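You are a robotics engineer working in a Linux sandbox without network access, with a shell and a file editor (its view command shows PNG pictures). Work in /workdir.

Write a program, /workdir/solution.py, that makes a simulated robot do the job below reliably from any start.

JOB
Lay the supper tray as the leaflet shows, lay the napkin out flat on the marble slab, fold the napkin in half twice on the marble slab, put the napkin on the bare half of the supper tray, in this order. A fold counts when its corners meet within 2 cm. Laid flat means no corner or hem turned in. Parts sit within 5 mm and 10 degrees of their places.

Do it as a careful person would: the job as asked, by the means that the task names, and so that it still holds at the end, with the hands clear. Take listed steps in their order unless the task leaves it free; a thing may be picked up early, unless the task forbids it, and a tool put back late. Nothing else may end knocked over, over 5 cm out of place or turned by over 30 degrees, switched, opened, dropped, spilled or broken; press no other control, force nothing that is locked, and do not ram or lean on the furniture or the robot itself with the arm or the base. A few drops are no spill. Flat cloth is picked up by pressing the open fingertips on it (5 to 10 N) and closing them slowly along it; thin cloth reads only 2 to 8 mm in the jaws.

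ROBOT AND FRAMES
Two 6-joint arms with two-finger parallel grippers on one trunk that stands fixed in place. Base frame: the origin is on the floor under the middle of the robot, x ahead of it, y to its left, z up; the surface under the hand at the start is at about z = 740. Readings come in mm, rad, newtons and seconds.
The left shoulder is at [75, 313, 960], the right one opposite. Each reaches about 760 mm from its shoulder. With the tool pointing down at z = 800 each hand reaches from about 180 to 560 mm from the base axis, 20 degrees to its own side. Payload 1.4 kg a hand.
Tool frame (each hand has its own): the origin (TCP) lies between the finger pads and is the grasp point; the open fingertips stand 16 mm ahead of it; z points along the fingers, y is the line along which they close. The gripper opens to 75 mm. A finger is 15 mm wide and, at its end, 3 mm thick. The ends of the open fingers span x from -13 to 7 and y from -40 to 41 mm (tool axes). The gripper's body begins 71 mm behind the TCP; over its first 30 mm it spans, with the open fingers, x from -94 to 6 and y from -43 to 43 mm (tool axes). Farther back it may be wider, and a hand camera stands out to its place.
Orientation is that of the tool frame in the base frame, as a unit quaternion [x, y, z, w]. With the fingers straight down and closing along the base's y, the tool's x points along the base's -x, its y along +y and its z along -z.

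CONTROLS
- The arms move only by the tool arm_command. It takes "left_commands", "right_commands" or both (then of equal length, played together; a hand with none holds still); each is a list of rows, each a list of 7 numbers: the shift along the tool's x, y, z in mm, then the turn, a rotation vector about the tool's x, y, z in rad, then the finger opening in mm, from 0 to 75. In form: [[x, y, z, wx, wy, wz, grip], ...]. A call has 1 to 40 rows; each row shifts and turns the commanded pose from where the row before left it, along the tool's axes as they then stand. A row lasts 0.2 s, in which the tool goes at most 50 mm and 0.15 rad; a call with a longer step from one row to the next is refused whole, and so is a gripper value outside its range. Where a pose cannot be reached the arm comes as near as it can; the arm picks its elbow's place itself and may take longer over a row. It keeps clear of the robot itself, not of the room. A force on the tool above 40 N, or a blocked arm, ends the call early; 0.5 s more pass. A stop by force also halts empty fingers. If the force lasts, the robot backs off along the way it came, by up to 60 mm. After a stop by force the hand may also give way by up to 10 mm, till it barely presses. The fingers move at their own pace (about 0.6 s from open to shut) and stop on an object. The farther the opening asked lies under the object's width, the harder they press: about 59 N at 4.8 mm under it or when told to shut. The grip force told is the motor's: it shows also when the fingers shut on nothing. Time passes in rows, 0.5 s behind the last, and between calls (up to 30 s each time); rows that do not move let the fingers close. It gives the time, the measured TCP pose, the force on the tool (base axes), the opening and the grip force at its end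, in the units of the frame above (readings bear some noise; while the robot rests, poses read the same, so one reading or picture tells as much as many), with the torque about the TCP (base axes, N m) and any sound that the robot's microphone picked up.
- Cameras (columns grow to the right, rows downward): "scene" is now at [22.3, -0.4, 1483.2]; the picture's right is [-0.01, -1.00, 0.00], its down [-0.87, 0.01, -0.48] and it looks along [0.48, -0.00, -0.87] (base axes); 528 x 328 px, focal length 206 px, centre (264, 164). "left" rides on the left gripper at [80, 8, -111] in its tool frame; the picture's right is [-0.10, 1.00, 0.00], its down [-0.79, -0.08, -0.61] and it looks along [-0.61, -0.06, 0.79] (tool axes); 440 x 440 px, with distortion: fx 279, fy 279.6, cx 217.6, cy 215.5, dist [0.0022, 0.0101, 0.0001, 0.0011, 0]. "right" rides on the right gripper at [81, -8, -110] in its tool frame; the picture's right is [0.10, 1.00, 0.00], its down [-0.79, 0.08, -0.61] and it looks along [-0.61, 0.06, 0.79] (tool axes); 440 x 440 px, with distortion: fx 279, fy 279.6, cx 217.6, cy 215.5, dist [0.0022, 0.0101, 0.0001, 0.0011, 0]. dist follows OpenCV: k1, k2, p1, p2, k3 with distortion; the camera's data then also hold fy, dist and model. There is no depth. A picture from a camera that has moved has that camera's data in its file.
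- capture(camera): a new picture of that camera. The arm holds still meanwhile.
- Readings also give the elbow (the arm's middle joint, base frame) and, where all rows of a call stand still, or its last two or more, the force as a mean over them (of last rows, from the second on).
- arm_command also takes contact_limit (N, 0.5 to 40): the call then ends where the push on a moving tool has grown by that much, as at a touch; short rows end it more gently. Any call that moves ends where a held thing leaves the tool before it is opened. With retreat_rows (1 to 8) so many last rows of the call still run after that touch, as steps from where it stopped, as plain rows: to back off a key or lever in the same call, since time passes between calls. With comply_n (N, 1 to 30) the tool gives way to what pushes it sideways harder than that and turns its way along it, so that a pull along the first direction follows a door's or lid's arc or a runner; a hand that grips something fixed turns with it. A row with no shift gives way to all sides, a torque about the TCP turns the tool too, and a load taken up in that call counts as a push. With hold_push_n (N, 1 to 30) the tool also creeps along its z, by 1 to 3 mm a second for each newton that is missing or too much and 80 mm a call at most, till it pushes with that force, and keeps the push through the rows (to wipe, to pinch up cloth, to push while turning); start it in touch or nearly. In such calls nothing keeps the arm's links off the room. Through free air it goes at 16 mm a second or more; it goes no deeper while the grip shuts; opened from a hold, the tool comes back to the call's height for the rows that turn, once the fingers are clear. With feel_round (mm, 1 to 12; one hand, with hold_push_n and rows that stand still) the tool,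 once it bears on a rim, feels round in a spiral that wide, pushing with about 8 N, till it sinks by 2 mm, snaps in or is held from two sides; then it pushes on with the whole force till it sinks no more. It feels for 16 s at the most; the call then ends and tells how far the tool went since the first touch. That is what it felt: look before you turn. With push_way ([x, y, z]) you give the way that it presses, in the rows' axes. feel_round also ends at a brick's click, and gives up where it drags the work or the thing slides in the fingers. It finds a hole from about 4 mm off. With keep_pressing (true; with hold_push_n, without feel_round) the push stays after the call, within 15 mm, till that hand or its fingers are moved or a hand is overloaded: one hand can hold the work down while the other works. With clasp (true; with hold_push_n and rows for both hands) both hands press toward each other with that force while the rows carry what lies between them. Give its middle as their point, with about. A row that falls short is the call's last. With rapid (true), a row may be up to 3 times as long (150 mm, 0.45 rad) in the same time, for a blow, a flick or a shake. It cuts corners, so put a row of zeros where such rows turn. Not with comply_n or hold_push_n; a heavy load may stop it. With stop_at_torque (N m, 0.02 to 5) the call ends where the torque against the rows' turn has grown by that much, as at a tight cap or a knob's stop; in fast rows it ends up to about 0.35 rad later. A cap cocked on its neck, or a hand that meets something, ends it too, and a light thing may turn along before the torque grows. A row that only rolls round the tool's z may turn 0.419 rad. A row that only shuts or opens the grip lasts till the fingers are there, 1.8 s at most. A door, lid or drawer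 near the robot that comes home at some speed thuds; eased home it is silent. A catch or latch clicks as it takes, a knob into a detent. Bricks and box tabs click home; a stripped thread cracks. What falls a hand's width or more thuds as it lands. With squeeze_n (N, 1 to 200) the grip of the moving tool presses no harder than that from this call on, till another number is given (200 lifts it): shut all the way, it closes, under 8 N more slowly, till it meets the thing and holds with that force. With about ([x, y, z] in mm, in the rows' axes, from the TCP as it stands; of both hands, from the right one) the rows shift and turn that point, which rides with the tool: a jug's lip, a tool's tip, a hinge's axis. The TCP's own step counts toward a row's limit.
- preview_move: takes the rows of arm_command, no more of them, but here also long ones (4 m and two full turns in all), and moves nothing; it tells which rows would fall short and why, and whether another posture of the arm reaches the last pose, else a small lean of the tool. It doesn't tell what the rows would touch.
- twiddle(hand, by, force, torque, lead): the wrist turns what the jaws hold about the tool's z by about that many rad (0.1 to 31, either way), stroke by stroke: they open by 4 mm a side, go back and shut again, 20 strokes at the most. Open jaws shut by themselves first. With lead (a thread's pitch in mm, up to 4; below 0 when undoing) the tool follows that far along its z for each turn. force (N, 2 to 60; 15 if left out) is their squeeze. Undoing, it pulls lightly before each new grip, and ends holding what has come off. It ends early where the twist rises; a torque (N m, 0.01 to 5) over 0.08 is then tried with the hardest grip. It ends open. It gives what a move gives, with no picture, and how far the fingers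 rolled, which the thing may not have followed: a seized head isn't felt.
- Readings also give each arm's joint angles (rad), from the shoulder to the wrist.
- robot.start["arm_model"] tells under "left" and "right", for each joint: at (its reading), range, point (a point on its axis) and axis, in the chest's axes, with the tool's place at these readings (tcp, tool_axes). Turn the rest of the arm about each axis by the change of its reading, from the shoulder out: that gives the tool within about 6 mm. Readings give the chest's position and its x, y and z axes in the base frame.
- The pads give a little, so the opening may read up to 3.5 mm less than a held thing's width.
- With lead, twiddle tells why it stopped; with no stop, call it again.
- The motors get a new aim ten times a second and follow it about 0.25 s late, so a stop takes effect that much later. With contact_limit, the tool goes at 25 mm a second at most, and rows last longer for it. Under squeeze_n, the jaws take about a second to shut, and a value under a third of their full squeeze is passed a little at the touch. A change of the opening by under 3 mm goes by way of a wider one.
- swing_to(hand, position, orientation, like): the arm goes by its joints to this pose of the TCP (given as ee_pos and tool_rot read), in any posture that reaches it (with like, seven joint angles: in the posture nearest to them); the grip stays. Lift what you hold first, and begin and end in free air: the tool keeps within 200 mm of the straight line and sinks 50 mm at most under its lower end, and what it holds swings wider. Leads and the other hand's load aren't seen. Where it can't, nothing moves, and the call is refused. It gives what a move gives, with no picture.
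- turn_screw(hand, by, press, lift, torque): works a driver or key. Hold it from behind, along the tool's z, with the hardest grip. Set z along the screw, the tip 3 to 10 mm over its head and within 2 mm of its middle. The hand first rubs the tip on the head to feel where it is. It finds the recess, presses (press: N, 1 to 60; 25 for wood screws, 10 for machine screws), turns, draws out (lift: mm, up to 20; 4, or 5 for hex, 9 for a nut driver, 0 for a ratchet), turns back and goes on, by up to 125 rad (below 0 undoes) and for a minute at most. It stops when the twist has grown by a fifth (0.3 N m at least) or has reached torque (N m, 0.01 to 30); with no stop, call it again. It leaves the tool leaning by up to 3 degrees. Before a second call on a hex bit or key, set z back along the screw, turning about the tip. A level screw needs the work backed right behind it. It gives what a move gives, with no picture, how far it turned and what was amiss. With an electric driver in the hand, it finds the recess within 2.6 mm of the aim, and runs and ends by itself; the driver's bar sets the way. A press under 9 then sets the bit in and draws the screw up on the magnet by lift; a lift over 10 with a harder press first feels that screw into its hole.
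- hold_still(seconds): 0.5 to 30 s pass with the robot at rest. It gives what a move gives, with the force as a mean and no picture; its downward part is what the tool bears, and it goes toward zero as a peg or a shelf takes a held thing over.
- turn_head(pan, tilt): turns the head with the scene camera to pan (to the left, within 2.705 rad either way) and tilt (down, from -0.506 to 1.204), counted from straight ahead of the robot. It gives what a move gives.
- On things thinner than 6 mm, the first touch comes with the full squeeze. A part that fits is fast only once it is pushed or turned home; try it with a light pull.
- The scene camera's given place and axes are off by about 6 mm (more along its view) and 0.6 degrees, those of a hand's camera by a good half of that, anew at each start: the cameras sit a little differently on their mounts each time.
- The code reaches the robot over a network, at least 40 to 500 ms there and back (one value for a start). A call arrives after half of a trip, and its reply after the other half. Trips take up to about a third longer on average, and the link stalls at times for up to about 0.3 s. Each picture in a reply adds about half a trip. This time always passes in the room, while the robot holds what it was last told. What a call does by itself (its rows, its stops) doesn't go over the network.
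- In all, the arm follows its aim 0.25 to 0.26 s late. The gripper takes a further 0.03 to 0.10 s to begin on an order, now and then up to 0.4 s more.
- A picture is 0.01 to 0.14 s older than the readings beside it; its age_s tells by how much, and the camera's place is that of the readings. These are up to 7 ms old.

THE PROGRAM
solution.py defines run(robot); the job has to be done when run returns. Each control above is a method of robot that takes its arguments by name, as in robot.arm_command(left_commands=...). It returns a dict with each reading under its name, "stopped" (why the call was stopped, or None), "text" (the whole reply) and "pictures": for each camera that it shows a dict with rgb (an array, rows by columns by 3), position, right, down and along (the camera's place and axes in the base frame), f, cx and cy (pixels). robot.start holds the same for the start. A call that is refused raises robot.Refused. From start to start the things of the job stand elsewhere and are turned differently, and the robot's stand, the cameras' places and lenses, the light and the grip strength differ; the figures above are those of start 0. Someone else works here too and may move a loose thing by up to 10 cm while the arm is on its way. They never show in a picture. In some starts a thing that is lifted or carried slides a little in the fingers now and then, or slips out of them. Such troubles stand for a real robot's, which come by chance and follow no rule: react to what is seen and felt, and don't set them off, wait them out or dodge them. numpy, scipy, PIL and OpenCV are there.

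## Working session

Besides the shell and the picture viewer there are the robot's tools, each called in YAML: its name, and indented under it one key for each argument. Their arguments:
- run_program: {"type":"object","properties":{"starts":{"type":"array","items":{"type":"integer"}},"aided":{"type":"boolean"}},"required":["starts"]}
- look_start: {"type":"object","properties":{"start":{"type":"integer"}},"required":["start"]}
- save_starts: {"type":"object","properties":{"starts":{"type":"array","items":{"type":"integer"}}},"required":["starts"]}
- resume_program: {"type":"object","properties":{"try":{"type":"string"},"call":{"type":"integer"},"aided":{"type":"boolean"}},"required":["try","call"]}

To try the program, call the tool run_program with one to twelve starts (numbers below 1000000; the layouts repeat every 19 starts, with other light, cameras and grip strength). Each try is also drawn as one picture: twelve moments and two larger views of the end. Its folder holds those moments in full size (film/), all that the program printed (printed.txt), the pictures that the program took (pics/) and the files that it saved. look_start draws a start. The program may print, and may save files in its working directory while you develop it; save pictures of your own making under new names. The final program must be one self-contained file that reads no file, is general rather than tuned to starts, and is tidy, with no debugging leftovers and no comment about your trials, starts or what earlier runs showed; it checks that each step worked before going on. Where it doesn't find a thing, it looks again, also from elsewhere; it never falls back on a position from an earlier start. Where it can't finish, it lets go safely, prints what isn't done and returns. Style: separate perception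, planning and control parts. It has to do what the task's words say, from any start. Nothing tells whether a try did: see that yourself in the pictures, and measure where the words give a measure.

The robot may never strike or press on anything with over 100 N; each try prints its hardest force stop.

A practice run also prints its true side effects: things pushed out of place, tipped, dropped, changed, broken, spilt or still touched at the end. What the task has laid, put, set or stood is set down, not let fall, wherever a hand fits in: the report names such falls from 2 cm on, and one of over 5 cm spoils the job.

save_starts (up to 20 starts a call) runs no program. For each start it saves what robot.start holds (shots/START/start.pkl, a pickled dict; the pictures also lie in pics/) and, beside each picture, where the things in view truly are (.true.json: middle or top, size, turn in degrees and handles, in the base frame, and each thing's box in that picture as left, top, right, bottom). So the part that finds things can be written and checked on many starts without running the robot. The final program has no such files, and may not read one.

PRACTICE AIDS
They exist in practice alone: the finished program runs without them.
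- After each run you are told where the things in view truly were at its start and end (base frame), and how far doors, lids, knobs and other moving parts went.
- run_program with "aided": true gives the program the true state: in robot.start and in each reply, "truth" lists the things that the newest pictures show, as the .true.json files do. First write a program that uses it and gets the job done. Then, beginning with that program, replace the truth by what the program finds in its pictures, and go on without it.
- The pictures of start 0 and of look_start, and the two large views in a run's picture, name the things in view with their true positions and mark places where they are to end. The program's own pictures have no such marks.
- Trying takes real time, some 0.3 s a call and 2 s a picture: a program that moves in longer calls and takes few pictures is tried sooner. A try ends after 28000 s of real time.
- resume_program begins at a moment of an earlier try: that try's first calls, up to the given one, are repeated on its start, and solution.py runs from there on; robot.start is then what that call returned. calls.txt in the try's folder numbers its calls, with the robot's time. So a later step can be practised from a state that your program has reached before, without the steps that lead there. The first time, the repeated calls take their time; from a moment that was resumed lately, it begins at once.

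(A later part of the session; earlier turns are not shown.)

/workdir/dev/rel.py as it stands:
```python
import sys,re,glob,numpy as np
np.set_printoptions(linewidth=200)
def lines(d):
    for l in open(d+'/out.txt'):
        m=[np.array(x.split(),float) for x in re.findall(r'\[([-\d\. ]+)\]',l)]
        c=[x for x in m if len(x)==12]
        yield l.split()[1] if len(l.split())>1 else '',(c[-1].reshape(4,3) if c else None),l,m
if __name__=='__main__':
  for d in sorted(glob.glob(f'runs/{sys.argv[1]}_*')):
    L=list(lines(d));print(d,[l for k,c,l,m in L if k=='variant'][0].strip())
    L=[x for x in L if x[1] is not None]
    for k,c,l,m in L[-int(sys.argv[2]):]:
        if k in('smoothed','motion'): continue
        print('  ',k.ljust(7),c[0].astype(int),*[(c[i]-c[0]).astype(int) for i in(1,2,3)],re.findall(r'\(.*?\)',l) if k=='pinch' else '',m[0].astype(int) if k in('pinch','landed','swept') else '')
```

```bash
cd /workdir; cat dev/p7_hands.py
```

```text
# ======================================================================================
# Control: both arms among the things on the table
# ======================================================================================

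class Hands:
    """Both arms; they keep clear of each other and of the solids."""

    LOW_THINGS = Box([400, 0, TABLE_Z], [900, 1500, 40])    # a hand that travels stays above this

    def __init__(self, robot):
        self.robot = robot
        self.both = self.left, self.right = [Arm(robot, "left"), Arm(robot, "right")]
        self.solids = []

    def other(self, arm):
        return self.right if arm is self.left else self.left

    def obstacles(self, arms):
        return [*self.solids, *[arm_solid(a.model, a.q, a.opening) for a in self.both if a not in arms]]

    def room(self, arm, opening, alone=False):
        solids = [self.LOW_THINGS, *self.obstacles(self.both if alone else [arm])]
        return lambda q: arm_clearance(arm.model, q, opening, solids, arm.load)

    def travel(self, arm, q, grip=None, step=40, make_way=True):
        """Goes to motor angles through free air; the other arm makes way if it must."""
        opening = max(arm.opening, grip or 0)
        for _ in range(3):
            try:
                path = free_path(arm.model, arm.aim, q, self.room(arm, opening), step)
            except Trouble:
                if not make_way:
                    raise
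                self.park(self.other(arm))
                path = free_path(arm.model, arm.aim, q, self.room(arm, opening), step)
            if arm.follow(path, grip):
                return arm.learn()
            if arm.stopped:
                break
        raise Trouble("an arm was stopped on its way")

    def polar(self, arm, bearing, radius, z, roll=0, tilt=0):
        """Motor angles for a pose given from the arm's own base, in degrees."""
        bearing, roll, tilt = np.radians([bearing, roll, tilt])
        q, _ = arm.model.solve(at_height(arm.model.kin.base + radius * way(bearing), z), tool_axes(bearing + roll, tilt))
        return np.clip(q, arm.model.kin.low, arm.model.kin.high)

    def park(self, arm):
        q = self.polar(arm, 45 if arm is self.left else -20, 280, 975)
        if np.abs(q - arm.aim).max() > 0.02:
            self.travel(arm, q, make_way=False)

    def withdraw(self):
        """Opens both hands and takes them away from the work."""
        for arm in self.both:
            with suppress(Trouble, self.robot.Refused):
                arm.set_grip([min(arm.opening + 20, 75)] * 3)
                self.park(arm)

    def look_at(self, arm, points, distance, grip=None, most=3):
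        """Pictures that together show the points."""
        unseen, views = np.ones(len(points), bool), []
        opening = arm.opening if grip is None else grip
        example = View(self.robot.start["pictures"][arm.side], arm.model, arm.q, opening)
        while unseen.any() and len(views) < most:
            q, sees = plan_view(example, arm.aim, points, unseen, distance, self.room(arm, opening, alone=True))
            if not len(q) or not sees[0, unseen].any():
                break
            self.travel(arm, q[0], grip)
            views.append(arm.look())
            unseen &= ~sees[0]
        if not views:
            raise Trouble("a place can't be looked at")
        return views

    def nearer_first(self, point):
        return sorted(self.both, key=lambda arm: norm((point - arm.model.kin.base)[:2]))

    def look_over(self, low, high):
        """Pictures of the table within these bounds, each part by the nearer arm."""
        points, views = Grid(low, high, 50).points().reshape(-1, 3), []
        for arm, side in zip(self.both, (points[:, 1] >= 0, points[:, 1] < 0)):
            if side.any():
                self.park(self.other(arm))
                views += self.look_at(arm, points[side], 380, 0, 7)
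        return views

    def look_closely(self, point, screens):
        """Two pictures of a point from different sides."""
        views = []
        for arm in self.nearer_first(point):
            self.park(self.other(arm))
            while len(views) < 2:
                q = plan_close_view(arm.model, arm.aim, point, views, screens, self.room(arm, 75))
                if not len(q):
                    break
                self.travel(arm, q[0], 75)
                views.append(arm.look())
            if views:
                return views
        raise Trouble("a place can't be looked at")

    @staticmethod
    def move_straight(arm, pose, step):
        if not arm.follow(straight_path(arm.model, arm.aim, [pose], step)):
            raise Trouble("a hand was stopped")

    def shift(self, arms, offset, step):
        if not drive({arm: arm.line(offset, step) for arm in arms}):
            raise Trouble("a hand was stopped")

    def carry(self, arms, stations, step, grips=None):
        """Takes the fingertips through stations: a point and wanted axes for each hand."""
        paths = plan_carry([a.model for a in arms], [a.aim for a in arms], stations, self.obstacles(arms), step)
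        if not drive(dict(zip(arms, paths)), grips):
            raise Trouble("the napkin slipped, or a hand was stopped")

    def glide(self, arms, offsets, step, grips=None):
        tips, axes = np.array([arm.tips() for arm in arms]), [arm.axes() for arm in arms]
        self.carry(arms, [list(zip(tips + offset, axes)) for offset in offsets], step, grips)

    def plan_touches(self, arms, wishes, track, weight=3.0):
        return plan_touches([arm.model for arm in arms], wishes, track, self.obstacles(self.both), weight)

    def rub(self, arms, plan, force):
        """Presses the fingertips down and takes them along a planned track; tells whether they got to its end."""
        stops, openings = plan
        grips = np.linspace(openings[0], openings[-1], int((np.ptp(openings) or 40) / 4) + 2)
        self.travel(arms[0], stops[0][0], grips[0])
        if len(arms) == 2:
            try:
                self.travel(arms[1], stops[1][0], grips[0], make_way=False)
            except Trouble:
                self.travel(arms[1], stops[1][0], grips[0])
                self.travel(arms[0], stops[0][0], grips[0], make_way=False)
        if not drive({arm: np.linspace(q[0], q[1], 4)[1:] for arm, q in zip(arms, stops)}):
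            raise Trouble("a hand was stopped")
        commands = {}
        for arm, q in zip(arms, stops):
            arm.settle(1.5, 2)
            down = arm.leading(np.linspace(q[1], q[2], 4)[1:])[:-2]
            along = arm.pressing(resample(q[2:], np.abs(openings - openings[0]) + np.arange(len(openings)) / 99, len(grips)), force)
            commands[arm] = down + [(down[-1] + along[0]) / 2] + along[:1] * 2 + along + along[-1:] * 3 + [q[-1]]
        return drive(commands, np.r_[[grips[0]] * 6, grips], lead=False)

    def pinch(self, arms, plan, force=8.0):
        """Gives where the fingertips hold the cloth, and their axes."""
        if not self.rub(arms, plan, force):
            raise Trouble("a hand was stopped")
        self.shift(arms, 12 * UP, 6)
        if not all(arm.holds() for arm in arms):
            raise Trouble("the fingers closed on nothing")
        return at_height([arm.tips() for arm in arms], TABLE_Z), [arm.axes() for arm in arms]

    def let_go(self, arms, ahead, height=9.0, length=40.0, pull=0.0):
        """Pulls on, opens and sweeps the held hem forward with the hind finger, so that it falls flat."""
        held = [(at_height(arm.tips(), TABLE_Z + height + 13 * abs(arm.axes()[2, 1])), arm.axes()) for arm in arms]
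        for distances, grips in (([15], [0] * int(pull / 4) + [7, 14, 20, 26]), ([26, length], 26)):
            for arm in arms:
                arm.settle(2.5, 2)
            self.carry(arms, [[(point + (pull + d) * ahead, axes) for point, axes in held] for d in distances], 4, grips)
        self.glide(arms, [25 * UP, 60 * UP - 25 * ahead], 12)

    def let_slip(self, arms, ahead):
        """Opens while the hind finger stays where it is, and rises so that the held hem is tipped forward."""
        plog('landed', tp(arms), [np.round(a.axes()[:, 2][:2] * 100).astype(int).tolist() + [yaw_of(a)] for a in arms])  #D
        lean = np.abs([arm.axes()[2, 1:2] for arm in arms])
        self.glide(arms, [18 * ahead + 15 * lean * UP], 3, [6, 12, 18, 24, 30])
        plog('opened')  #D
        clear = 20 * lean ** 3 * ahead
        self.glide(arms, [clear + 4 * ahead + 14 * (1 - lean ** 3) * UP, clear + 16 * ahead + 30 * UP, clear + 55 * UP], 8)
        plog('risen')  #D

    def smooth(self, arms, wishes, track=STROKE, force=5.0):
        """One fingertip pins the cloth while the other strokes away from it and lays over what stands up."""
        self.rub(arms, self.plan_touches(arms, [(*wish, None) for wish in wishes], track, 6), force)
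        self.glide(arms, [20 * UP, 55 * UP - 20 * wishes[0][1]], 12, max(track[-1, 3], 11))
```

```bash
cd /workdir; cat tmp/v051/p3_napkin.py; diff tmp/v051/p3_napkin.py dev/p3_napkin.py; diff tmp/v051/p7_hands.py dev/p7_hands.py;  diff tmp/v051/p5_clothplan.py dev/p5_clothplan.py
```

```text
# ======================================================================================
# Perception: the napkin
# ======================================================================================

NAPKIN_SIDE = 288.0
CHECKS, CHECK_PITCH = 12, 23.3      # whole dark checks along a side, and their spacing


class Napkin:
    """The napkin's outline from above, and its four outermost corners, anticlockwise from the near right one."""

    def __init__(self, views, middle, tray, reach=260):
        grid = Grid(middle - reach, middle + reach)
        points = grid.points(middle[2] + 3)
        red, seen = mosaic(views, points, lambda view: view.redness)
        red = seen * (red - np.median(red[seen & (np.abs(red) < 0.12)]))
        self.tray = tray
        cloth = self.cover(views, red, points, 1)
        outlines = cv2.findContours(cloth, cv2.RETR_EXTERNAL, cv2.CHAIN_APPROX_NONE)[0]
        outline = max(outlines, key=cv2.contourArea, default=None)
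        if outline is None or cv2.contourArea(outline) < 5000:
            raise Trouble("the napkin is not in view")
        self.grid, self.area, self.pattern = grid, cv2.contourArea(outline), blur(cloth_shade(red), 1.5)
        self.looks = cloth_looks(red, cloth, 1)
        self.all_seen = cv2.erode(np.uint8(seen), disc(4))[outline[:, 0, 1], outline[:, 0, 0]].mean() > 0.94
        self.outline = at_height(grid.place(outline[:, 0]), TABLE_Z)
        self.hull = at_height(grid.place(cv2.convexHull(outline)[:, 0]), TABLE_Z)
        self.corners = widest_four(self.hull)
        self.middle = self.corners.mean(0)
        self.weave = Weave(grid, red, self.frame())

    def cover(self, views, red, points, step):
        """1 where the napkin lies, on a grid of that step. The tray is as red as its stripes, but more yellow.

        The laid half of the tray is left out, for the spoon is as red as the checks."""
        yellow, _ = mosaic(views, points, lambda view: view.warmth - view.redness - view.model.white @ [1, -1])
        tray = (self.tray.box().distance(points) < 14) & (yellow > 0.22)
        red = red * (self.tray.box([110, 0, 11], [60, 100, 11]).distance(points) > 0)
        cloth = np.uint8(red > np.where(tray, 0.55, 0.1)) & cv2.dilate(np.uint8(red > 0.6), disc(22 // step))
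        return cv2.morphologyEx(cv2.erode(cloth, disc(1 // step)), cv2.MORPH_CLOSE, disc(12 // step))

    def box(self):
        return Box((self.hull.min(0) + self.hull.max(0)) / 2, np.ptp(self.hull, axis=0) / 2 + [-10, -10, 55])

    def edge(self, start, end, low, high):
        """A point and the direction of the outline between low and high mm along the way from start to end."""
        ahead = unit(end - start)
        inward = np.cross(UP, ahead) * np.sign(np.cross(ahead, self.middle - start)[2])
        along, across = (self.outline - start) @ ahead, (self.outline - start) @ inward
        stops = np.linspace(low, high, 24)
        depth = np.array([across[np.abs(along - stop) < 4].min(initial=99) for stop in stops])
        slope = np.median((depth[12:] - depth[:12]) / (stops[12] - stops[0]))
        return start + np.median(depth - slope * stops) * inward, unit(ahead + slope * inward)

    def frame(self):
        """Where the corners would be if the four sides ran straight on."""
        sides = zip(self.corners, np.roll(self.corners, -1, 0))
        lines = [self.edge(a, b, 0.08 * norm(b - a), 0.92 * norm(b - a)) for a, b in sides]
        return np.array([crossing(*lines[k - 1], *lines[k]) for k in range(4)])

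    def hem_point(self, corner, toward, distance):
        """The point of the edge at that distance from a corner, and the way inward there."""
        if self.weave.is_whole():
            return self.weave.hem_point(corner, toward, distance)
        start, end, other = self.corners[[corner, toward, (2 * corner - toward) % 4]]
        point, ahead = self.edge(start, end, max(distance - 25, 4), distance + 35)
        meeting = crossing(point, ahead, *self.edge(start, other, 4, 40))
        inward = np.cross(UP, ahead) * np.sign(np.cross(end - start, self.middle - start)[2])
        return point + (distance + np.clip((meeting - point) @ ahead, -6, 6)) * ahead, inward

    def counterparts(self, corner, toward, distance):
        """A point of an edge, and the point of the opposite edge on which a fold has to lay it."""
        if self.weave.is_whole():
            return [self.hem_point(*edge, distance)[0] for edge in ((corner, toward), ((2 * corner - toward) % 4, (corner + 2) % 4))]
        point = self.frame()[[corner, toward]].mean(0)
        return [point, 2 * self.frame().mean(0) - point]

    def dents(self):
        """How far the outline stays from each corner of the weave, and from each of its hems."""
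        rim = np.array([[self.weave.place(at) for at in row] for row in np.linspace(self.weave.corners, np.roll(self.weave.corners, -1, 0), 13)])
        gaps = norm(rim[:, :, None] - self.outline).min(-1)
        return gaps[0], gaps[2:-2].max(0)

    def sides(self):
        frame = self.frame()
        return norm(np.roll(frame, -1, 0) - frame)

    def is_spread(self):
        return self.weave.is_whole() and self.dents()[1].max() < 14 and self.sides()[0] > 275

    def evenness(self, corner, *distances):
        """How plainly the checks show on the way in from a corner: about 0.45 where the cloth is smooth."""
        frame = self.frame()
        ways = unit(frame[[(corner + 1) % 4, corner - 1]] - frame[corner])
        patch = Grid([-24, -24], [24, 24]).points(0).reshape(-1, 3)
        shades = sample(self.pattern, self.grid.pixel(frame[corner] + np.outer(distances, unit(ways.sum(0)))[:, None] + patch))
        shades = unit(shades - shades.mean(1, keepdims=True)) / len(patch) ** 0.5
        return np.abs(shades @ np.exp(2j * np.pi * patch @ self.weave.ways.T / CHECK_PITCH ** 2)).min()

    def misshape(self, times):
        """How far the sides are from those of a napkin folded so many times."""
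        return np.abs(self.sides() - np.tile([NAPKIN_SIDE / 2, NAPKIN_SIDE / times], 2) - 2).max()

    def is_folded(self, times):
        return self.misshape(times) < 20 and min(self.evenness(corner, 65, 85) for corner in (times, 2)) > 0.2

    def shortfall(self, toward, flat):
        """How far the top layer of four stays inside the outline beside the open corner, that point, and the way inward.

        flat is the weave as it was before the napkin was folded."""
        hems = flat.corners[1] * [1, -1]
        expected = self.weave.number(self.frame().mean(0)) + [2.95, 2.9]
        number = hems + np.round(expected - hems) + unit(flat.corners[toward] - flat.corners[2])
        point, inward = self.hem_point(2, toward, CHECK_PITCH + 4)
        return (self.weave.place(number) - point) @ inward, point, inward

    def still_lies(self, view, corner):
        """Whether the view shows cloth where that corner lay."""
        patch = self.frame()[corner] + 30 * unit(self.middle - self.frame()[corner])
        red, seen = mosaic([view], Grid(patch - 20, patch + 20, 2).points(), lambda view: view.redness)
        return seen.mean() > 0.3 and (red[seen] > 0.5).mean() > 0.1

    def glimpse(self, view, ahead, spin, shift):
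        """Points on and around the cloth that a hand sees ahead of it, moved back by a motion, and their shades."""
        points = self.grid.points(TABLE_Z + 3)[::2, ::2]
        now = points @ spin.T + shift
        red, seen = mosaic([view], now, lambda view: view.redness)
        red = seen * (red - np.median(view.redness[(view.clear > 0) & (np.abs(view.redness) < 0.12)]))
        seen = cv2.erode(np.uint8(seen), disc(3)) & cv2.dilate(np.uint8(self.looks[::2, ::2] > 1), disc(20)) > 0
        seen &= ((now - view.tool[0] - view.tool[1] @ TIPS) @ ahead > 12) & (norm(now - view.place) < 1.9 * (view.place[2] - TABLE_Z))
        some = slice(None, None, seen.sum() // 600 + 1)
        return points[seen][some], cloth_looks(red, self.cover([view], red, now, 2), 2)[seen][some]

    def misfit(self, places, shades, pivot, tried):
        """How ill the shades fit under each tried motion: a shift in x and y, and a turn about the pivot."""
        fits = []
        for part in np.array_split(tried, 16):
            before = (places - pivot - at_height(part, 0)[:, None]) @ about(UP, part[:, 2]) + pivot
            fits.append(np.abs(sample(self.looks, self.grid.pixel(before)) - shades).mean(1))
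        return np.concatenate(fits) + 0.02 * ((tried / [30, 30, 0.1]) ** 2).sum(1)

    def motion(self, views, ahead, spin, shift, reach=11):
        """Renews the turn and shift that the cloth has made, by its checks and its edge, within reach of the known one."""
        glimpses = [self.glimpse(view, ahead, spin, shift) for view in views]
        glimpses = [(places, shades) for places, shades in glimpses if len(places) > 240]
        if not glimpses:
            return spin, shift
        pivot, best = np.vstack([places for places, _ in glimpses]).mean(0), np.zeros(3)
        for steps, count in (([3.6, 3.6, 0.015 + reach / 3000], int(reach / 3.6)), ([0.6, 0.6, 0.005], 3)):
            tried = best + np.array(combinations(*[np.arange(-n, n + 1) for n in (count, count, 4)])).T * steps
            best = tried[sum(self.misfit(*glimpse, pivot, tried) for glimpse in glimpses).argmin()]
        more = about(UP, best[2])
        return spin @ more, shift + spin @ (pivot + at_height(best, 0) - more @ pivot)


class Weave:
    """The whole dark checks of the top layer, numbered away from the robot and to the left."""

    def __init__(self, grid, red, frame):
        soft = blur(np.minimum(red, 0.7), 3)
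        points = at_height(grid.place(np.argwhere((soft == cv2.dilate(soft, disc(7))) & (soft > 0.42))[:, ::-1]), TABLE_Z)
        if not len(points):
            raise Trouble("the napkin's checks are not in view")
        ways = self.ways = CHECK_PITCH * unit([frame[1] + frame[2] - frame[0] - frame[3], frame[2] + frame[3] - frame[0] - frame[1]])
        reached = [norm(points - frame.mean(0)).argmin()]
        numbers = [np.zeros(2)]
        for check, number in zip(reached, numbers):
            for step in np.vstack([np.eye(2), -np.eye(2)]):
                misses = norm(points - points[check] - step @ ways)
                if misses.min() < 6 and misses.argmin() not in reached:
                    reached.append(misses.argmin())
                    numbers.append(number + step)
        self.points, self.numbers = points[reached], np.array(numbers)
        self.numbers -= [max(range(1 - CHECKS, 1), key=lambda first: ((line >= first) & (line < first + CHECKS)).sum())
                         for line in self.numbers.T]
        self.count = ((self.numbers >= 0) & (self.numbers < CHECKS)).all(1).sum()
        (near, far), (right, left) = [self.hems(grid, soft, axis) for axis in (0, 1)]
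        self.corners = np.array([[near, right], [far, right], [far, left], [near, left]])

    def hems(self, grid, soft, axis):
        """The numbers of two opposite hems: one lies half a pitch out, the other runs through a further row of checks."""
        low, high = [sample(soft, grid.pixel([self.place(np.roll([row, along], axis)) for along in range(CHECKS)])).mean()
                     for row in (-0.85, CHECKS - 0.15)]
        return (-0.95, CHECKS - 0.5) if low > high else (-0.5, CHECKS - 0.05)

    def is_whole(self):
        return self.count > CHECKS * (CHECKS - 1) + 4

    def number(self, point):
        return self.numbers[0] + self.ways @ (point - self.points[0]) / CHECK_PITCH ** 2

    def place(self, number):
        """Where the cloth at these numbers would lie if it ran on flat from the inner checks nearby."""
        offsets = self.numbers - number
        far = norm(offsets) + 9 * ((self.numbers < 1) | (self.numbers > CHECKS - 2)).any(1)
        weights = np.exp(-(far - far.min()) ** 2 / 8)[:, None]
        return np.linalg.lstsq(np.c_[offsets, 1 + 0 * far] * weights, self.points * weights, rcond=None)[0][2]

    def hem_point(self, corner, toward, distance):
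        along = unit(self.corners[toward] - self.corners[corner])
        point, further = [self.place(self.corners[corner] + along * (distance / CHECK_PITCH + more)) for more in (0, 3)]
        return point, np.cross(UP, unit(further - point)) * (1 if toward == (corner + 1) % 4 else -1)


def cloth_shade(redness):
    """0 on the marble, 0.4 on the napkin's pink stripes and 1 on its dark checks."""
    return np.interp(redness, [0.03, 0.14, 0.7], [0, 0.4, 1])


def cloth_looks(redness, cover, step):
    """The shade, raised all over the napkin so that its edge counts for more than its checks."""
    return blur(cover * (1.5 + cloth_shade(redness)), 1.5 / step)


def crossing(first, first_way, second, second_way):
    sine = np.cross(first_way, second_way)[2]
    return first + first_way * np.cross(second - first, second_way)[2] / (sine if abs(sine) > 0.05 else np.inf)


def widest_four(hull):
    """The four points of a convex outline that span the largest area."""
    height = np.cross((hull[None] - hull[:, None])[:, :, None], (hull[None] - hull[:, None])[:, None])[..., 2]
    a, c = np.unravel_index((height.max(2) - height.min(2)).argmax(), height.shape[:2])
    corners = hull[[a, height[a, c].argmin(), c, height[a, c].argmax()]]
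    return np.roll(corners, -corners.sum(1).argmin(), 0)
107c107
<         return self.misshape(times) < 20 and min(self.evenness(corner, 65, 85) for corner in (times, 2)) > 0.2
---
>         return self.misshape(times) < 20 and min(self.evenness(corner, 65, 85) for corner in (3 * times - 3, 3)) > 0.2
113,116c113,116
<         hems = flat.corners[1] * [1, -1]
<         expected = self.weave.number(self.frame().mean(0)) + [2.95, 2.9]
<         number = hems + np.round(expected - hems) + unit(flat.corners[toward] - flat.corners[2])
<         point, inward = self.hem_point(2, toward, CHECK_PITCH + 4)
---
>         hems = -flat.corners[1]
>         expected = self.weave.number(self.frame().mean(0)) + [-2.95, 2.9]
>         number = hems + np.round(expected - hems) + unit(flat.corners[toward] - flat.corners[3])
>         point, inward = self.hem_point(3, toward, CHECK_PITCH + 4)
121c121,122
<         self.carry(arms, [[(arm.tips() + offset, arm.axes()) for arm in arms] for offset in offsets], step, grips)
---
>         tips, axes = np.array([arm.tips() for arm in arms]), [arm.axes() for arm in arms]
>         self.carry(arms, [list(zip(tips + offset, axes)) for offset in offsets], step, grips)
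167,168c168,169
<         plog('landed', tp(arms), round(arms[0].axes()[2, 1], 2))  #D
<         lean = abs(arms[0].axes()[2, 1])
---
>         plog('landed', tp(arms), [np.round(a.axes()[:, 2][:2] * 100).astype(int).tolist() + [yaw_of(a)] for a in arms])  #D
>         lean = np.abs([arm.axes()[2, 1:2] for arm in arms])
```

```bash
cd /workdir; diff tmp/v051/p9_cloth.py dev/p9_cloth.py | grep '^>' | cut -c3-
```

```text
class HeldEdge:
    """An edge of the napkin in the fingers, on its way to its goals on the opposite edge.

    For each hand, leans tells how far its fingers are to point along the cloth, stubs how much cloth they hold,
    and motions how the cloth that it sees lying has turned and shifted since the napkin was looked at."""

    def __init__(self, hands, arms, napkin, sources, goals, starts, held):
        self.hands, self.arms, self.napkin, self.goals, self.starts = hands, arms, napkin, goals, starts
        self.ahead = unit((goals - sources).sum(0))
        self.across, self.sides = np.cross(UP, self.ahead), np.linspace(1, -1, len(arms))[:, None] * (len(arms) - 1)
        self.held, self.half = held, norm(starts[0] - starts[-1]) / 2
        self.aside = (starts + [arm.miss() for arm in arms] - sources).mean(0) @ self.across
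        self.leans = self.stubs = np.zeros(len(arms))
        self.motions = [(np.eye(3), np.zeros(3))] * len(arms)

    def go(self, ends, forward, pull, *path, step=10):
        """Follows rows of a way forward from the ends, a height and a share of the lean; two hands pull the hem taut."""
        leftward = np.cross(UP, forward) * np.sign(forward @ self.ahead)
        ends = ends + self.sides * (self.half + pull) * leftward
        held = [about(UP, wrap(heading(forward) - heading(axes[:, 1]), np.pi)) @ axes for axes in self.held]
        self.hands.carry(self.arms, [[(end + d * forward + z * UP, about(np.cross(UP, forward), share * lean) @ axes)
                                      for end, axes, lean in zip(ends, held, self.leans)] for d, z, share in path], step)

    def turn_over(self, place, forward):
        """Notes that the opposite edge comes to lie face down at that place."""
        spin = about(UP, heading(forward)) @ np.diag([1, -1, 1]) @ about(UP, -heading(self.ahead))
        self.motions = [(spin, place - spin @ (self.goals.mean(0) + self.aside * self.across))] * len(self.arms)

    def measure_width(self):
        first, second = [arm.tips() + arm.miss() for arm in self.arms]
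        self.half = norm(first - second) / 2

    def watch(self, reach=0):
        """Finds the lying cloth anew: first with all pictures together within reach, then for each hand."""
        views, forward = [arm.look() for arm in self.arms], self.landing()[1]
        if reach:
            self.motions = [self.napkin.motion(views, forward, *self.motions[0], reach)] * len(views)
        self.motions = [self.napkin.motion([view], forward, *motion) for view, motion in zip(views, self.motions)]
        watched(self.napkin, self.motions, self.goals, self.arms)  #D
        return views

    def landing(self):
        """For each hand, the point on the middle line beside which it has to end; and the way forward there."""
        ends = np.array([spin @ goal + shift for goal, (spin, shift) in zip(self.goals, self.motions)])
        spin = self.motions[0][0]
        leftward = unit(ends[0] - ends[-1] + spin @ self.across)
        forward = np.cross(leftward, UP) * np.linalg.det(spin)
        return ends.mean(0) + self.aside * leftward - np.outer(self.stubs, forward), forward

    def land(self, height):
        """Lays the edge down, and gives its middle and the way it came."""
        ends, forward = self.landing()
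        self.go(ends, forward, 2, (-10, height + 10, 1), (-3, height, 1), (0, height, 1), step=5)
        for arm in self.arms:
            arm.settle(1.5, 3)
        [arm.look() for arm in self.arms[1:]]  #D
        self.hands.let_slip(self.arms, forward)
        return ends[0] + self.stubs[0] * forward, forward


    def take_edge(self, takes, later, bite, dip):
        """Pinches an edge that is to be laid on the opposite one, near the later place."""
        hands, arms = self.hands, self.hands.both[:len(takes)]
        sources, goals = np.swapaxes([self.napkin.counterparts(*take) for take in takes], 0, 1)
        laters = [(later + goal - goals.mean(0) + 20 * UP, heading(ahead), 2 * (len(arms) == 1)) for goal in goals]
        return HeldEdge(hands, arms, self.napkin, sources, goals, starts, held)
    def fold_back(self):
        """The first fold: the napkin hangs by its near hem, its lower half is laid away from the robot, the upper one back."""
        spine, back, self.flat = at_height([505, *self.middle[1:]], TABLE_Z), way(np.pi), self.napkin.weave
        edge = self.take_edge([(3, 0, 14), (0, 3, 14)], spine + 130 * back, bite=29, dip=0.5)
        edge.leans, edge.stubs = self.V['leans'], self.V['stubs']
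        edge.go(edge.starts.mean(0), edge.ahead, TAUT, (0, 25, 0), (0, 80, 0), (10, 170, 0.3), step=15)
        edge.turn_over(spine + NAPKIN_SIDE / 2 * back, back)
        edge.go(spine, back, TAUT, (195, 295, 0.8), step=15)
        plog('hung', tp(edge.arms), [yaw_of(a) for a in edge.arms])  #D
        edge.go(spine, back, TAUT, (190, 268, 0.8), (110, 242, 0.8), (26, 158, 0.9), (-8, 116, 1), step=15)
        plog('apex', tp(edge.arms), np.round([a.axes()[:, 2] * 100 for a in edge.arms]).ravel()[[0, 1, 3, 4]])  #D
        edge.measure_width()
        edge.go(*edge.landing(), 4, (-110, 108, 1), (-72, 92, 0.9), (-45, 68, 0.9))
        edge.watch(22)
        edge.go(*edge.landing(), 2, (-25, 44, 1))
        edge.watch()
        hem, forward = edge.land(21)
        self.look(hem - 70 * forward, (95, 165))
        napkin, arm = self.napkin, self.hands.left
        right, _, left, _ = napkin.sides()
        edge = self.take_edge([(1, 0, min(right, left + 8) - 61)], napkin.frame()[2:].mean(0) - [0, 29, 0], bite=39, dip=2)
        if arm.opening < 1.85 and self.mishaps < 2:
            raise Trouble("the fingers hold one layer only")
        edge.leans, edge.stubs = [1.1], [36.5]
        edge.go(edge.starts[0], edge.ahead, 0, (0, 25, 0), (30, 62, 0), (80, 85, 0))
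        edge.motions = [(np.eye(3), -9 * edge.ahead)]
        if napkin.still_lies(edge.watch(11)[0], 1):
            edge.go(edge.starts[0], edge.ahead, 0, (30, 50, 0), (0, 11, 0))
            self.hands.let_go([arm], -edge.ahead, 10)
            raise Trouble("a layer of the napkin stayed behind")
        edge.go(*edge.landing(), 0, (-110, 107, 0.2), (-63, 89, 0.55), (-31, 49, 0.9))
        edge.watch()
        hem, forward = edge.land(25)
        point, inward = napkin.hem_point(3, 2, 25)
        outward = unit(0.6 * np.cross(inward, UP) - inward)
        for distance in (115, 55) if napkin.evenness(3, 65, 85) < 0.27 else (60,):
            gap, point, inward = max((self.napkin.shortfall(toward, self.flat) for toward in (0, 2)), key=lambda found: found[0])
        inward, ahead = unit(frame[3] - frame[1]), way(-0.75 * np.pi)
        wish = frame[1] + 13 * inward, inward, (bare, heading(-ahead), 0)
        swing, goal = wrap(heading(-ahead) - heading(inward)), at_height(bare + 73 * ahead, TABLE_Z)
        hands.carry(arms, [[(start + 85 * (inward - about(UP, share * swing) @ inward) + share * np.array([-25, -55, 25]) + 18 * UP,
                             about(UP, share * swing) @ held)] for share in (0.25, 0.5, 0.75, 1)], 12)
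        plog('carried', tp(arms))  #D
        held, bend = about(UP, swing) @ held, goal - 70 * ahead + 46 * UP
        for point in [bend + [0, 120, 0], bend, goal + 20 * UP]:
            hands.carry(arms, [[(point, held)]], 12)
            plog('carried', tp(arms))  #D
                steps.append(self.fold_back)
                steps.append(self.fold_leftward)
                self.lay_flat([self.fold_back])
```

```bash
cd /workdir; cat dev/p6_control.py; cat dev/st.py
```

```text
# ======================================================================================
# Control: one arm
# ======================================================================================

class Arm:
    """Moves one arm along paths of motor angles, making up for the joints' friction."""

    STIFFNESS = np.array([80.0, 80, 80, 12, 10, 10])    # N m per rad

    def __init__(self, robot, side):
        self.robot, self.side, self.model = robot, side, ArmModel(robot.start, side)
        self.wear = np.ones(6)      # this arm's friction as a share of the usual one
        self.q, self.lag, self.sense = self.model.kin.at, np.zeros(6), np.zeros(6)
        self.commanded, self.grip, self.load, self.weight = None, 75.0, None, 0.0
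        self.read(robot.start)
        self.aim = self.q

    def read(self, reply, path=()):
        for q in [*path, np.array(reply[f"{self.side}_joint angles"])[JOINTS]]:
            self.lag, self.q = np.clip(self.lag + q - self.q, -ArmModel.BACKLASH, ArmModel.BACKLASH), q
        self.opening = reply[f"{self.side}_opening"]
        self.force = np.array(reply.get(f"{self.side}_mean force", reply[f"{self.side}_wrist_force"]))
        self.stopped = reply.get("stopped")

    def pose(self):
        return self.model.pose(self.q - self.lag)

    def tips(self):
        """Where the fingertips are meant to be."""
        place, axes = self.model.pose(self.aim)
        return place + axes @ TIPS

    def holds(self):
        return self.grip == 0 and self.opening > 0.95

    def miss(self):
        return self.pose()[0] - self.model.pose(self.aim)[0]

    def axes(self):
        return self.model.pose(self.aim)[1]

    def line(self, offset, step):
        place, axes = self.model.pose(self.aim)
        return straight_path(self.model, self.aim, [(place + offset, axes)], step)

    def trailing(self, q):
        """How far each joint trails its command by friction, and how far it sags; both grow with the reach."""
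        place, axes, points, joint_axes = self.model.kin.chain(q)
        links = np.diff([*points[1:4], place + axes @ [-35, 0, -110]], axis=0)
        levers = np.r_[1, links @ way(self.model.kin.bearing(points[3])) / 300]
        friction = [0.45, levers @ [0.78, 1.06, 0.46, 0.77], levers @ [0.44, 0, 0.76, 0.4], 1.24, 1.17, 0.98]
        sag = np.radians([0, levers @ [0.3, 0.2, -0.16, -0.42], 0.2, 0, 0, 0])
        sag += np.cross(joint_axes, (place - points) / 1000) @ (-self.weight * UP) / self.STIFFNESS
        return self.wear * np.radians(np.maximum(friction, 0.4)), sag

    def pressing(self, path, force):
        """Commands under which the fingertips slide along a path and press down with that force."""
        commands, moved = [], np.zeros(6)
        for before, q in zip([path[0], *path], path):
            place, axes, points, joint_axes = self.model.chain(q)
            bend = np.cross(joint_axes, (place + axes @ TIPS - points) / 1000) @ (-force * UP) / self.STIFFNESS
            friction, moved = self.trailing(q)[0], np.clip(moved + (q - before) / 0.006, -2, 2)
            sense = np.clip(np.clip(2 * bend / friction, -1, 1) * [0, 1, 1, 1, 1, 0] + moved, -1, 1)
            commands.append(q + bend + 0.75 * sense * friction)
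        return commands

    def look(self):
        picture = self.robot.capture(camera=self.side)["pictures"][self.side]
        return View(picture, self.model, self.q - self.lag, self.opening)

    def sync(self):
        """Sets the commanded pose, which is unknown at the start and after a stop, to the measured one."""
        kin = self.model.kin
        self.aim = np.clip(self.q, kin.low, kin.high)
        place, axes = self.commanded = kin.pose(self.aim)
        try:
            self.read(self.robot.swing_to(hand=self.side, position=place.tolist(),
                                          orientation=Rotation.from_matrix(axes).as_quat().tolist(),
                                          like=np.insert(self.aim, 2, 0.0).tolist()))
            return True
        except self.robot.Refused:
            return False

    def rows(self, commands, grips):
        rows = []
        for q, grip in zip(commands, grips):
            (start, start_axes), (end, end_axes) = self.commanded, self.model.kin.pose(q)
            spin = turn_vector(start_axes.T @ end_axes)
            count = int(max(np.linalg.norm(end - start) / 49, np.linalg.norm(spin) / 0.147)) + 1
            for step in range(count):
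                shift = (start_axes @ turn(spin * step / count)).T @ (end - start) / count
                rows.append([*shift.tolist(), *(spin / count).tolist(), float(grip)])
            self.commanded = end, end_axes
        return rows

    def leading(self, path):
        """Commands for a path: each joint's command leads by its friction, and rests at the end."""
        commands, self.sense = [], np.zeros(6)
        for before, q in zip([self.q - self.lag, *path], path):
            self.sense = np.clip(self.sense + (q - before) / 0.003, -1, 1)
            friction, sag = self.trailing(q)
            commands.append(q - sag + self.sense * (0.92 * friction + ArmModel.BACKLASH))
        return commands + [commands[-1], path[-1] - sag]

    def learn(self):
        """After a move through free air: what the joints fell short by tells of their friction."""
        short = self.sense * (self.aim - self.q + self.lag) / self.trailing(self.q)[0] - 0.08 * np.abs(self.sense)
        self.wear = np.clip(self.wear + 0.06 * np.clip(short, -0.3, 0.3), 0.6, 1.5)

    def send(self, commands, grips=None, **options):
        return drive({self: commands}, grips, lead=False, **options)

    def set_grip(self, openings):
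        """Moves the fingers through these openings while the arm stands still."""
        self.grip = float(openings[-1])
        self.read(self.robot.arm_command(**{f"{self.side}_commands": [[0.0] * 6 + [float(o)] for o in openings]}))
        if self.stopped:
            self.commanded, self.aim = None, self.q

    def follow(self, path, grips=None, **options):
        return drive({self: path}, grips, **options)

    def settle(self, tolerance=1.2, tries=4):
        """Nudges the joints until the hand is at its aim."""
        self.nudge(lambda q: self.aim if norm(self.miss()) > tolerance else None, tries)

    def steer(self, point, goal):
        """Nudges the wrist alone until a point, given in the tool's axes, is right above the goal."""
        def wanted(q):
            place, axes, points, joint_axes = self.model.chain(q)
            place = place + axes @ point
            turns = np.linalg.solve(np.cross(joint_axes, place - points)[3:5, :2].T, (goal - place)[:2])
            return q + np.r_[0, 0, 0, np.clip(turns, -0.04, 0.04), 0] if norm((goal - place)[:2]) > 0.7 else None

        self.nudge(wanted, 5)
        self.aim = self.q - self.lag

    def nudge(self, wanted, tries):
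        """Gives the joints short pushes toward wanted(q), harder ones where they stick, until that is None."""
        lead, (friction, sag), aim = np.full(6, 0.85), self.trailing(self.aim), self.aim
        for _ in range(tries):
            before, goal = self.q, wanted(self.q - self.lag)
            if goal is None:
                break
            miss = goal - self.q + self.lag
            side = np.sign(miss) * (np.abs(miss) > [0.0012, 0.0012, 0.0015, 0.0015, 0.002, 0.008])
            self.send([goal - sag + side * (lead * friction + ArmModel.BACKLASH)] * 2 + [goal - sag])
            self.aim, left = aim, (goal - self.q + self.lag) * side
            lead = np.clip(lead + np.where(np.abs(self.q - before) < 0.0012, 0.17 * np.abs(side), left / friction), 0.3, 2)


def drive(paths, grips=None, lead=True, **options):
    """Plays equally long paths on one arm or both; tells whether they ran to their end."""
    rows, known = {}, {}
    for arm, path in paths.items():
        known[arm] = arm.commanded is not None or arm.sync()
        commands = np.clip(arm.leading(path) if lead else path, arm.model.kin.low, arm.model.kin.high)
        openings = np.atleast_1d(arm.grip if grips is None else grips)
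        rows[arm] = arm.rows(commands, np.pad(openings, (0, len(commands) - len(openings)), "edge"))
        arm.grip, arm.aim = float(openings[-1]), path[-1]
    length = max(map(len, rows.values()))
    for arm in rows:
        rows[arm] += [[0.0] * 6 + [arm.grip]] * (length - len(rows[arm]))
    done = True
    for first in range(0, length, 40):
        reply = arm.robot.arm_command(**{f"{a.side}_commands": rows[a][first:first + 40] for a in rows}, **options)
        for arm, path in paths.items():
            arm.read(reply, path[:-1] if lead else ())
            if reply["stopped"] or "hand out of reach" in reply["text"]:
                arm.aim, known[arm], done = arm.q, False, False
        if not done:
            break
    for arm in paths:
        if not known[arm]:
            arm.commanded = None
    return done
import sys,re,glob,numpy as np;sys.path.insert(0,'/workdir/dev')
from rel import lines
f=lambda v:'('+','.join(str(int(x)) for x in v)+')'
R=[]
for d in glob.glob(f'runs/{sys.argv[1]}_*'):
    L=list(lines(d));v=([int(l.split()[-1]) for k,c,l,m in L if k=='variant']+[0])[0];o=f'v{v} {d[14:]}:';flat=False
    for k,c,l,m in L:
        if c is not None: C=c
        if k=='LOOK' and not flat: o+=' '+l.split()[-2]
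        if k=='TROUBLE': o+=' !'+l.split('TROUBLE')[1].strip()[:28]
        if k=='pinch' and flat: o+=' p'+'/'.join(re.findall(r'\((.*?),',l))
        if k=='STAGE':
            s=l.split()[2]
            if s=='flat':
                flat=True;m_=C.mean(0);a=np.arctan2(*(C-m_)[:,1::-1].T)%(2*np.pi);I=np.argsort(a);o+=' z'+f(C[I,2])+'\n    '
                continue
            c=C[I]
            if s=='fold1': o+=f' F1 {f(c[1]-c[0])}{f(c[2]-c[3])}'
            else: o+=f' {s} '+''.join(f(c[i,:2]-c[0,:2]) for i in(1,2,3))+f'={np.linalg.norm(c[:,None]-c,axis=2).max():.0f}'
    R.append((v,o))
for v,o in sorted(R): print(o)
```

```bash
cd /workdir; for r in 042 044 050 051; do echo == $r; python3 dev/st.py $r | grep -v '^v.*z(' | cut -c1-260; done; python3 dev/st.py 050 | grep '^v'
```

```text
== 042
     !the fingers closed on nothin !the fingers closed on nothin !the fingers closed on nothin p1.8/0.7 F1 (19,-22,9)(-209,113,9) p1.8 fold2 (17,-13)(-151,-127)(13,-41)=204 ironed (21,-5)(-140,-120)(15,-13)=198 !the fingers closed on nothin
     p1.6/2.0 F1 (1,10,0)(18,10,0) p3.1 fold2 (1,9)(0,9)(-21,9)=27 ironed (1,9)(0,11)(-13,14)=23 p3.0 tray (0,7)(0,7)(-10,8)=16
     !a hand was stopped ['stopped p1.6/1.6 F1 (-18,12,0)(4,5,-2) p2.3 fold2 (-18,10)(-1,9)(-22,-70)=89 ironed (-19,10)(7,-15)(-39,-71)=87 p2.7 tray (-19,3)(4,-18)(-31,-87)=97
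     p1.9/1.5 F1 (-10,0,-2)(-5,-3,-2) p2.5 fold2 (-11,1)(-11,-1)(-8,-2)=20 ironed (-10,-1)(-7,4)(-6,2)=11 p7.1 tray (-10,1)(-9,-2)(-9,-16)=19
     p1.6/1.9 F1 (-9,14,0)(13,10,7) p1.9 fold2 (-9,10)(-28,9)(-34,-3)=36 ironed (-9,9)(-21,9)(-23,1)=23 p1.9 tray (-9,10)(-20,11)(-19,-1)=23
     p1.7/1.7 F1 (-7,13,0)(9,8,10) p2.3 fold2 (-9,12)(-11,12)(-16,-7)=23 ironed (-9,11)(-6,13)(-9,-7)=21 p2.3 tray (-9,10)(-7,10)(-5,-8)=19
     p1.9/1.9 F1 (-3,3,1)(-1,6,7) p3.5 fold2 (-2,3)(-3,6)(-1,2)=7 ironed (-2,3)(-2,6)(1,3)=6 p8.3 tray (-2,1)(-2,2)(2,-10)=13
     p1.7/1.3 F1 (-2,6,0)(0,10,-5) p2.3 fold2 (-2,5)(2,4)(-9,3)=15 ironed (-3,4)(6,4)(-3,2)=11 p2.5 tray (-3,1)(6,0)(-1,-12)=14
     p1.7/1.6 F1 (-13,8,-4)(1,0,3) p2.0 fold2 (-14,7)(-3,8)(3,-3)=20 ironed (-15,8)(-3,8)(8,-3)=25 p2.4 tray (-14,6)(1,4)(8,-6)=25
     p1.7/2.0 F1 (-5,10,0)(30,18,4) p2.6 fold2 (-7,10)(6,-10)(-29,-1)=41 ironed (-7,12)(12,-13)(-17,9)=38 p3.0 tray (-7,12)(15,-8)(-13,3)=32
     p1.6/8.1 F1 (9,-9,-6)(2,-6,4) p2.2 fold2 (11,-11)(15,-2)(-56,-77)=104 ironed (10,-11)(14,-1)(-65,-81)=113 p3.8 tray (9,-14)(12,-10)(-58,-97)=113
== 044
     p1.7/1.7 F1 (-14,11,-1)(7,4,3) p3.1 fold2 (-14,11)(-20,15)(-25,8)=28 ironed (-14,12)(-18,15)(-20,12)=24 p2.4 tray (-17,8)(-22,10)(-21,3)=24
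     p1.9/1.6 F1 (5,-5,0)(-3,-1,8) p1.9 fold2 (4,-12)(4,-7)(11,-38)=40 ironed (5,-13)(8,-6)(14,-39)=41 p2.6 tray (5,-13)(3,-10)(9,-46)=47
     p1.9/1.7 F1 (-4,13,0)(3,6,8) p3.1 fold2 (-3,10)(-1,7)(-2,3)=10 ironed (-3,10)(0,8)(0,5)=10 p2.2 tray (-4,8)(0,5)(1,2)=9
     p1.6/1.8 F1 (2,1,0)(7,2,9) p3.8 fold2 (2,1)(-2,4)(-10,-4)=16 ironed (2,1)(-1,5)(-5,1)=8 p2.0 tray (0,2)(-4,3)(-7,-6)=11
     p1.8/1.7 F1 (-10,5,1)(7,6,1) p2.7 fold2 (-9,3)(-2,2)(-21,-16)=27 ironed (-10,4)(1,1)(-18,-19)=28 p3.5 tray (-9,2)(3,2)(-6,-13)=18
     p1.5/1.8 F1 (-1,4,0)(11,3,4) p3.0 fold2 (-1,6)(-1,0)(-16,-2)=23 ironed (0,6)(1,2)(-7,2)=11 p2.1 tray (-3,5)(-1,0)(-4,-16)=22
     p1.7/2.0 F1 (-6,11,0)(9,1,8) p7.0 !the cloth is wedged between  p3.8 fold2 (-6,8)(-9,10)(-30,5)=34 ironed (-5,8)(-7,13)(-12,6)=22 p2.8 tray (-4,6)(-4,9)(-9,3)=20
     p1.5/1.5 F1 (-77,2,0)(38,33,-7)
     p1.6/1.8 F1 (4,-2,0)(11,5,3) p2.9 fold2 (4,-2)(0,-10)(-11,-7)=24 ironed (3,-2)(1,-2)(-4,-3)=11 p1.8 tray (3,-1)(2,-4)(-1,-9)=11
     p1.5/1.8 F1 (-12,8,-2)(4,3,3) p9.8 !the cloth is wedged between  p2.2 fold2 (-11,4)(-22,11)(-14,-10)=25 ironed (-11,3)(-19,14)(-9,-9)=25 p2.5 tray (-12,2)(-25,13)(-9,-14)=31
     p1.5/1.8 F1 (-9,12,0)(-2,11,11) p2.5 fold2 (-9,9)(-4,9)(-13,3)=16 ironed (-9,10)(2,9)(-3,3)=13 p2.2 tray (-9,6)(0,1)(-3,-2)=11
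     p1.5/1.8 F1 (2,4,1)(-2,1,3) p2.7 fold2 (3,3)(-5,9)(-13,-2)=17 ironed (3,3)(-4,9)(-2,4)=10 p2.0 tray (1,3)(-6,3)(-2,-5)=9
== 050
     p1.8/1.8 F1 (-56,2,5)(25,22,24) p2.1/9.4 F1 (6,7,0)(25,6,5) p3.8 fold2 (10,7)(18,1)(-11,-1)=31 ironed (9,6)(19,-1)(-5,1)=25 even (8,6)(20,0)(-5,-9)=27 even (8,6)(21,-1)(0,-13)=25 p1.8 tray (4,8)(15,3)(-9,-18)=32
     p1.7/1.7 F1 (4,-2,-1)(20,-2,9) p2.9 fold2 (6,-2)(9,-5)(-15,-25)=37 ironed (12,-4)(13,-4)(-1,-24)=26 ironed (12,-4)(13,-4)(0,-24)=25 ironed (27,2)(29,1)(19,-18)=29
     p1.8/2.2 F1 (1,-3,0)(15,6,1) p2.4 fold2 (2,-3)(-3,-2)(-22,2)=28 ironed (1,-3)(1,13)(-12,16)=23 p2.6 tray (2,-1)(1,12)(-9,15)=20
     p1.7/1.7 F1 (-12,6,0)(-1,2,2) p2.7 fold2 (-12,3)(-12,1)(-12,-6)=16 ironed (-12,3)(-11,2)(-8,-3)=12 p3.6 tray (-12,-2)(-13,-7)(-4,-18)=18
     p2.0/1.6 F1 (12,8,0)(23,11,-6) p1.6/2.0 F1 (3,18,-1)(11,135,-11) p2.3/2.0 p2.3/2.3 p2.0/2.0 !a hand was stopped ['stopped p2.0/2.3 p2.0/2.3 p2.0/2.0 p2.7 p7.4/1.6 p2.0/1.6 p2.3/1.6 p3.1 p8.2/1.6
v5 430: !a straight move is out of re !the shaker can't be taken wh !the shaker can't be taken wh !the shaker can't be taken wh !the shaker can't be taken wh !the shaker can't be taken wh !the shaker can't be taken wh !the shaker can't be taken wh
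v6 420: !the cup has been moved [None !the cup has been moved [None !the cup has been moved [None !the cup has been moved [None !the cup has been moved [None !the cup has been moved [None !the cup has been moved [None !the cup has been moved [None !the cup has
     p1.7/1.7 F1 (-2,4,1)(-1,-4,7) p4.1 fold2 (-2,4)(5,3)(2,-6)=11 ironed (-1,3)(6,2)(7,-6)=12 p2.6 tray (-1,2)(7,-1)(5,-9)=13
     p1.4/1.9 F1 (-4,11,0)(18,-1,10) p3.6 fold2 (-4,10)(4,6)(-16,1)=21 ironed (-4,11)(4,7)(-10,7)=15 p2.4 tray (-4,8)(7,5)(-4,1)=12
     p1.8/1.8 F1 (0,3,1)(4,-3,4) p3.0 fold2 (0,2)(3,2)(0,-4)=7 ironed (-1,2)(3,1)(2,-2)=5 p1.8 tray (-2,0)(2,0)(0,-8)=9
     p1.6/1.8 F1 (-1,5,0)(5,2,2) p2.2 fold2 (-2,5)(13,3)(4,-3)=20 ironed (-2,4)(16,7)(17,6)=19 p2.2 tray (-2,3)(17,3)(20,-4)=23
== 051
     p2.2/2.2 F1 (17,-20,-3)(-15,-21,-5) p2.2 fold2 (18,-19)(-14,-1)(12,-13)=37 ironed (18,-19)(-10,3)(14,-13)=36 p2.0 tray (23,-6)(-12,-5)(14,-6)=37
     p1.4/1.8 F1 (4,6,1)(26,9,3) p2.6 fold2 (3,6)(-8,40)(-26,34)=43 ironed (3,7)(-7,40)(-21,34)=41 p2.2 tray (1,3)(-18,26)(-27,20)=34
     p2.0/2.4 F1 (-13,2,-32)(2,-4,-10) p2.0/2.4 F1 (33,6,-18)(19,-6,-5) p8.2 !the cloth is wedged between  p2.4 fold2 (24,0)(31,-25)(14,1)=43 ironed (27,-2)(32,-8)(17,2)=34 even (26,-3)(34,-7)(18,1)=35 p2.4 tray (24,-10)(31,-18)(16,-5)=36
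     p1.8/1.7 F1 (20,-12,0)(12,0,-2) p4.1 fold2 (19,-11)(13,-6)(5,-11)=22 ironed (19,-12)(13,-6)(10,-10)=22 p1.8 tray (19,0)(13,-1)(21,-17)=27
     !a hand was stopped ['stopped
     p1.9/1.9 F1 (11,-3,0)(8,0,9) p2.6 fold2 (10,-2)(8,2)(-4,-6)=24 ironed (10,-2)(10,2)(7,-4)=10 p2.2 tray (8,3)(10,4)(10,-2)=11
     p2.1/2.1 F1 (-2,3,-9)(16,-13,-10) p2.7 fold2 (-1,-4)(-7,4)(-17,17)=27 ironed (-1,-5)(-4,8)(-13,23)=30 even (-2,-5)(-5,12)(-16,21)=30 even (-1,-5)(-6,9)(-12,23)=30 p2.7 tray (0,-4)(-5,5)(-12,20)=27
     p1.7/1.7 F1 (16,7,0)(24,7,-5) p8.4 !the cloth is wedged between  p2.2 fold2 (13,8)(30,-7)(12,-63)=71 ironed (15,8)(34,6)(22,-27)=40 p2.8 tray (13,8)(26,3)(18,-39)=49
     !a hand was stopped ['stopped
     p1.9/1.9 F1 (-5,8,0)(9,7,8) p2.6 fold2 (-4,7)(7,2)(-2,-3)=16 ironed (-5,7)(8,2)(-1,0)=14 p2.2 tray (-6,7)(1,2)(-14,-6)=18
     p2.1/2.4 F1 (-1,6,-11)(5,-9,-7) p2.4 fold2 (-1,3)(-15,-6)(-21,5)=25 ironed (0,3)(-10,6)(-15,8)=17 p2.4 tray (0,2)(-10,-4)(-15,4)=16
v0 436: 0.32 0.47 0.85 0.94 0.94 z(1,16,1,11)
v1 424: 0.32 0.43 0.87 !the fingers closed on nothin 0.88 0.95 0.95 z(10,16,5,14)
v2 423: 0.32 0.42 0.95 0.89 0.96 z(8,15,18,11)
v3 418: !the cup has been moved [None 0.32 0.42 0.92 0.94 z(3,15,1,16)
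v4 433: 0.32 0.49 0.94 0.95 0.94 z(2,15,1,12)
v5 430: !a straight move is out of re !the shaker can't be taken wh !the shaker can't be taken wh !the shaker can't be taken wh !the shaker can't be taken wh !the shaker can't be taken wh !the shaker can't be taken wh !the shaker can't be taken wh
v6 420: !the cup has been moved [None !the cup has been moved [None !the cup has been moved [None !the cup has been moved [None !the cup has been moved [None !the cup has been moved [None !the cup has been moved [None !the cup has been moved [None !the cup has been moved [None
v7 419: 0.32 0.41 0.89 0.96 0.96 z(9,13,4,18)
v8 432: 0.32 0.47 0.89 0.96 0.96 z(5,16,13,20)
v9 434: !an arm was stopped on its wa !the cup doesn't go into its  0.32 0.45 0.95 0.89 0.96 z(14,16,3,9)
v10 421: 0.32 0.39 0.87 0.97 z(6,17,6,20)
```

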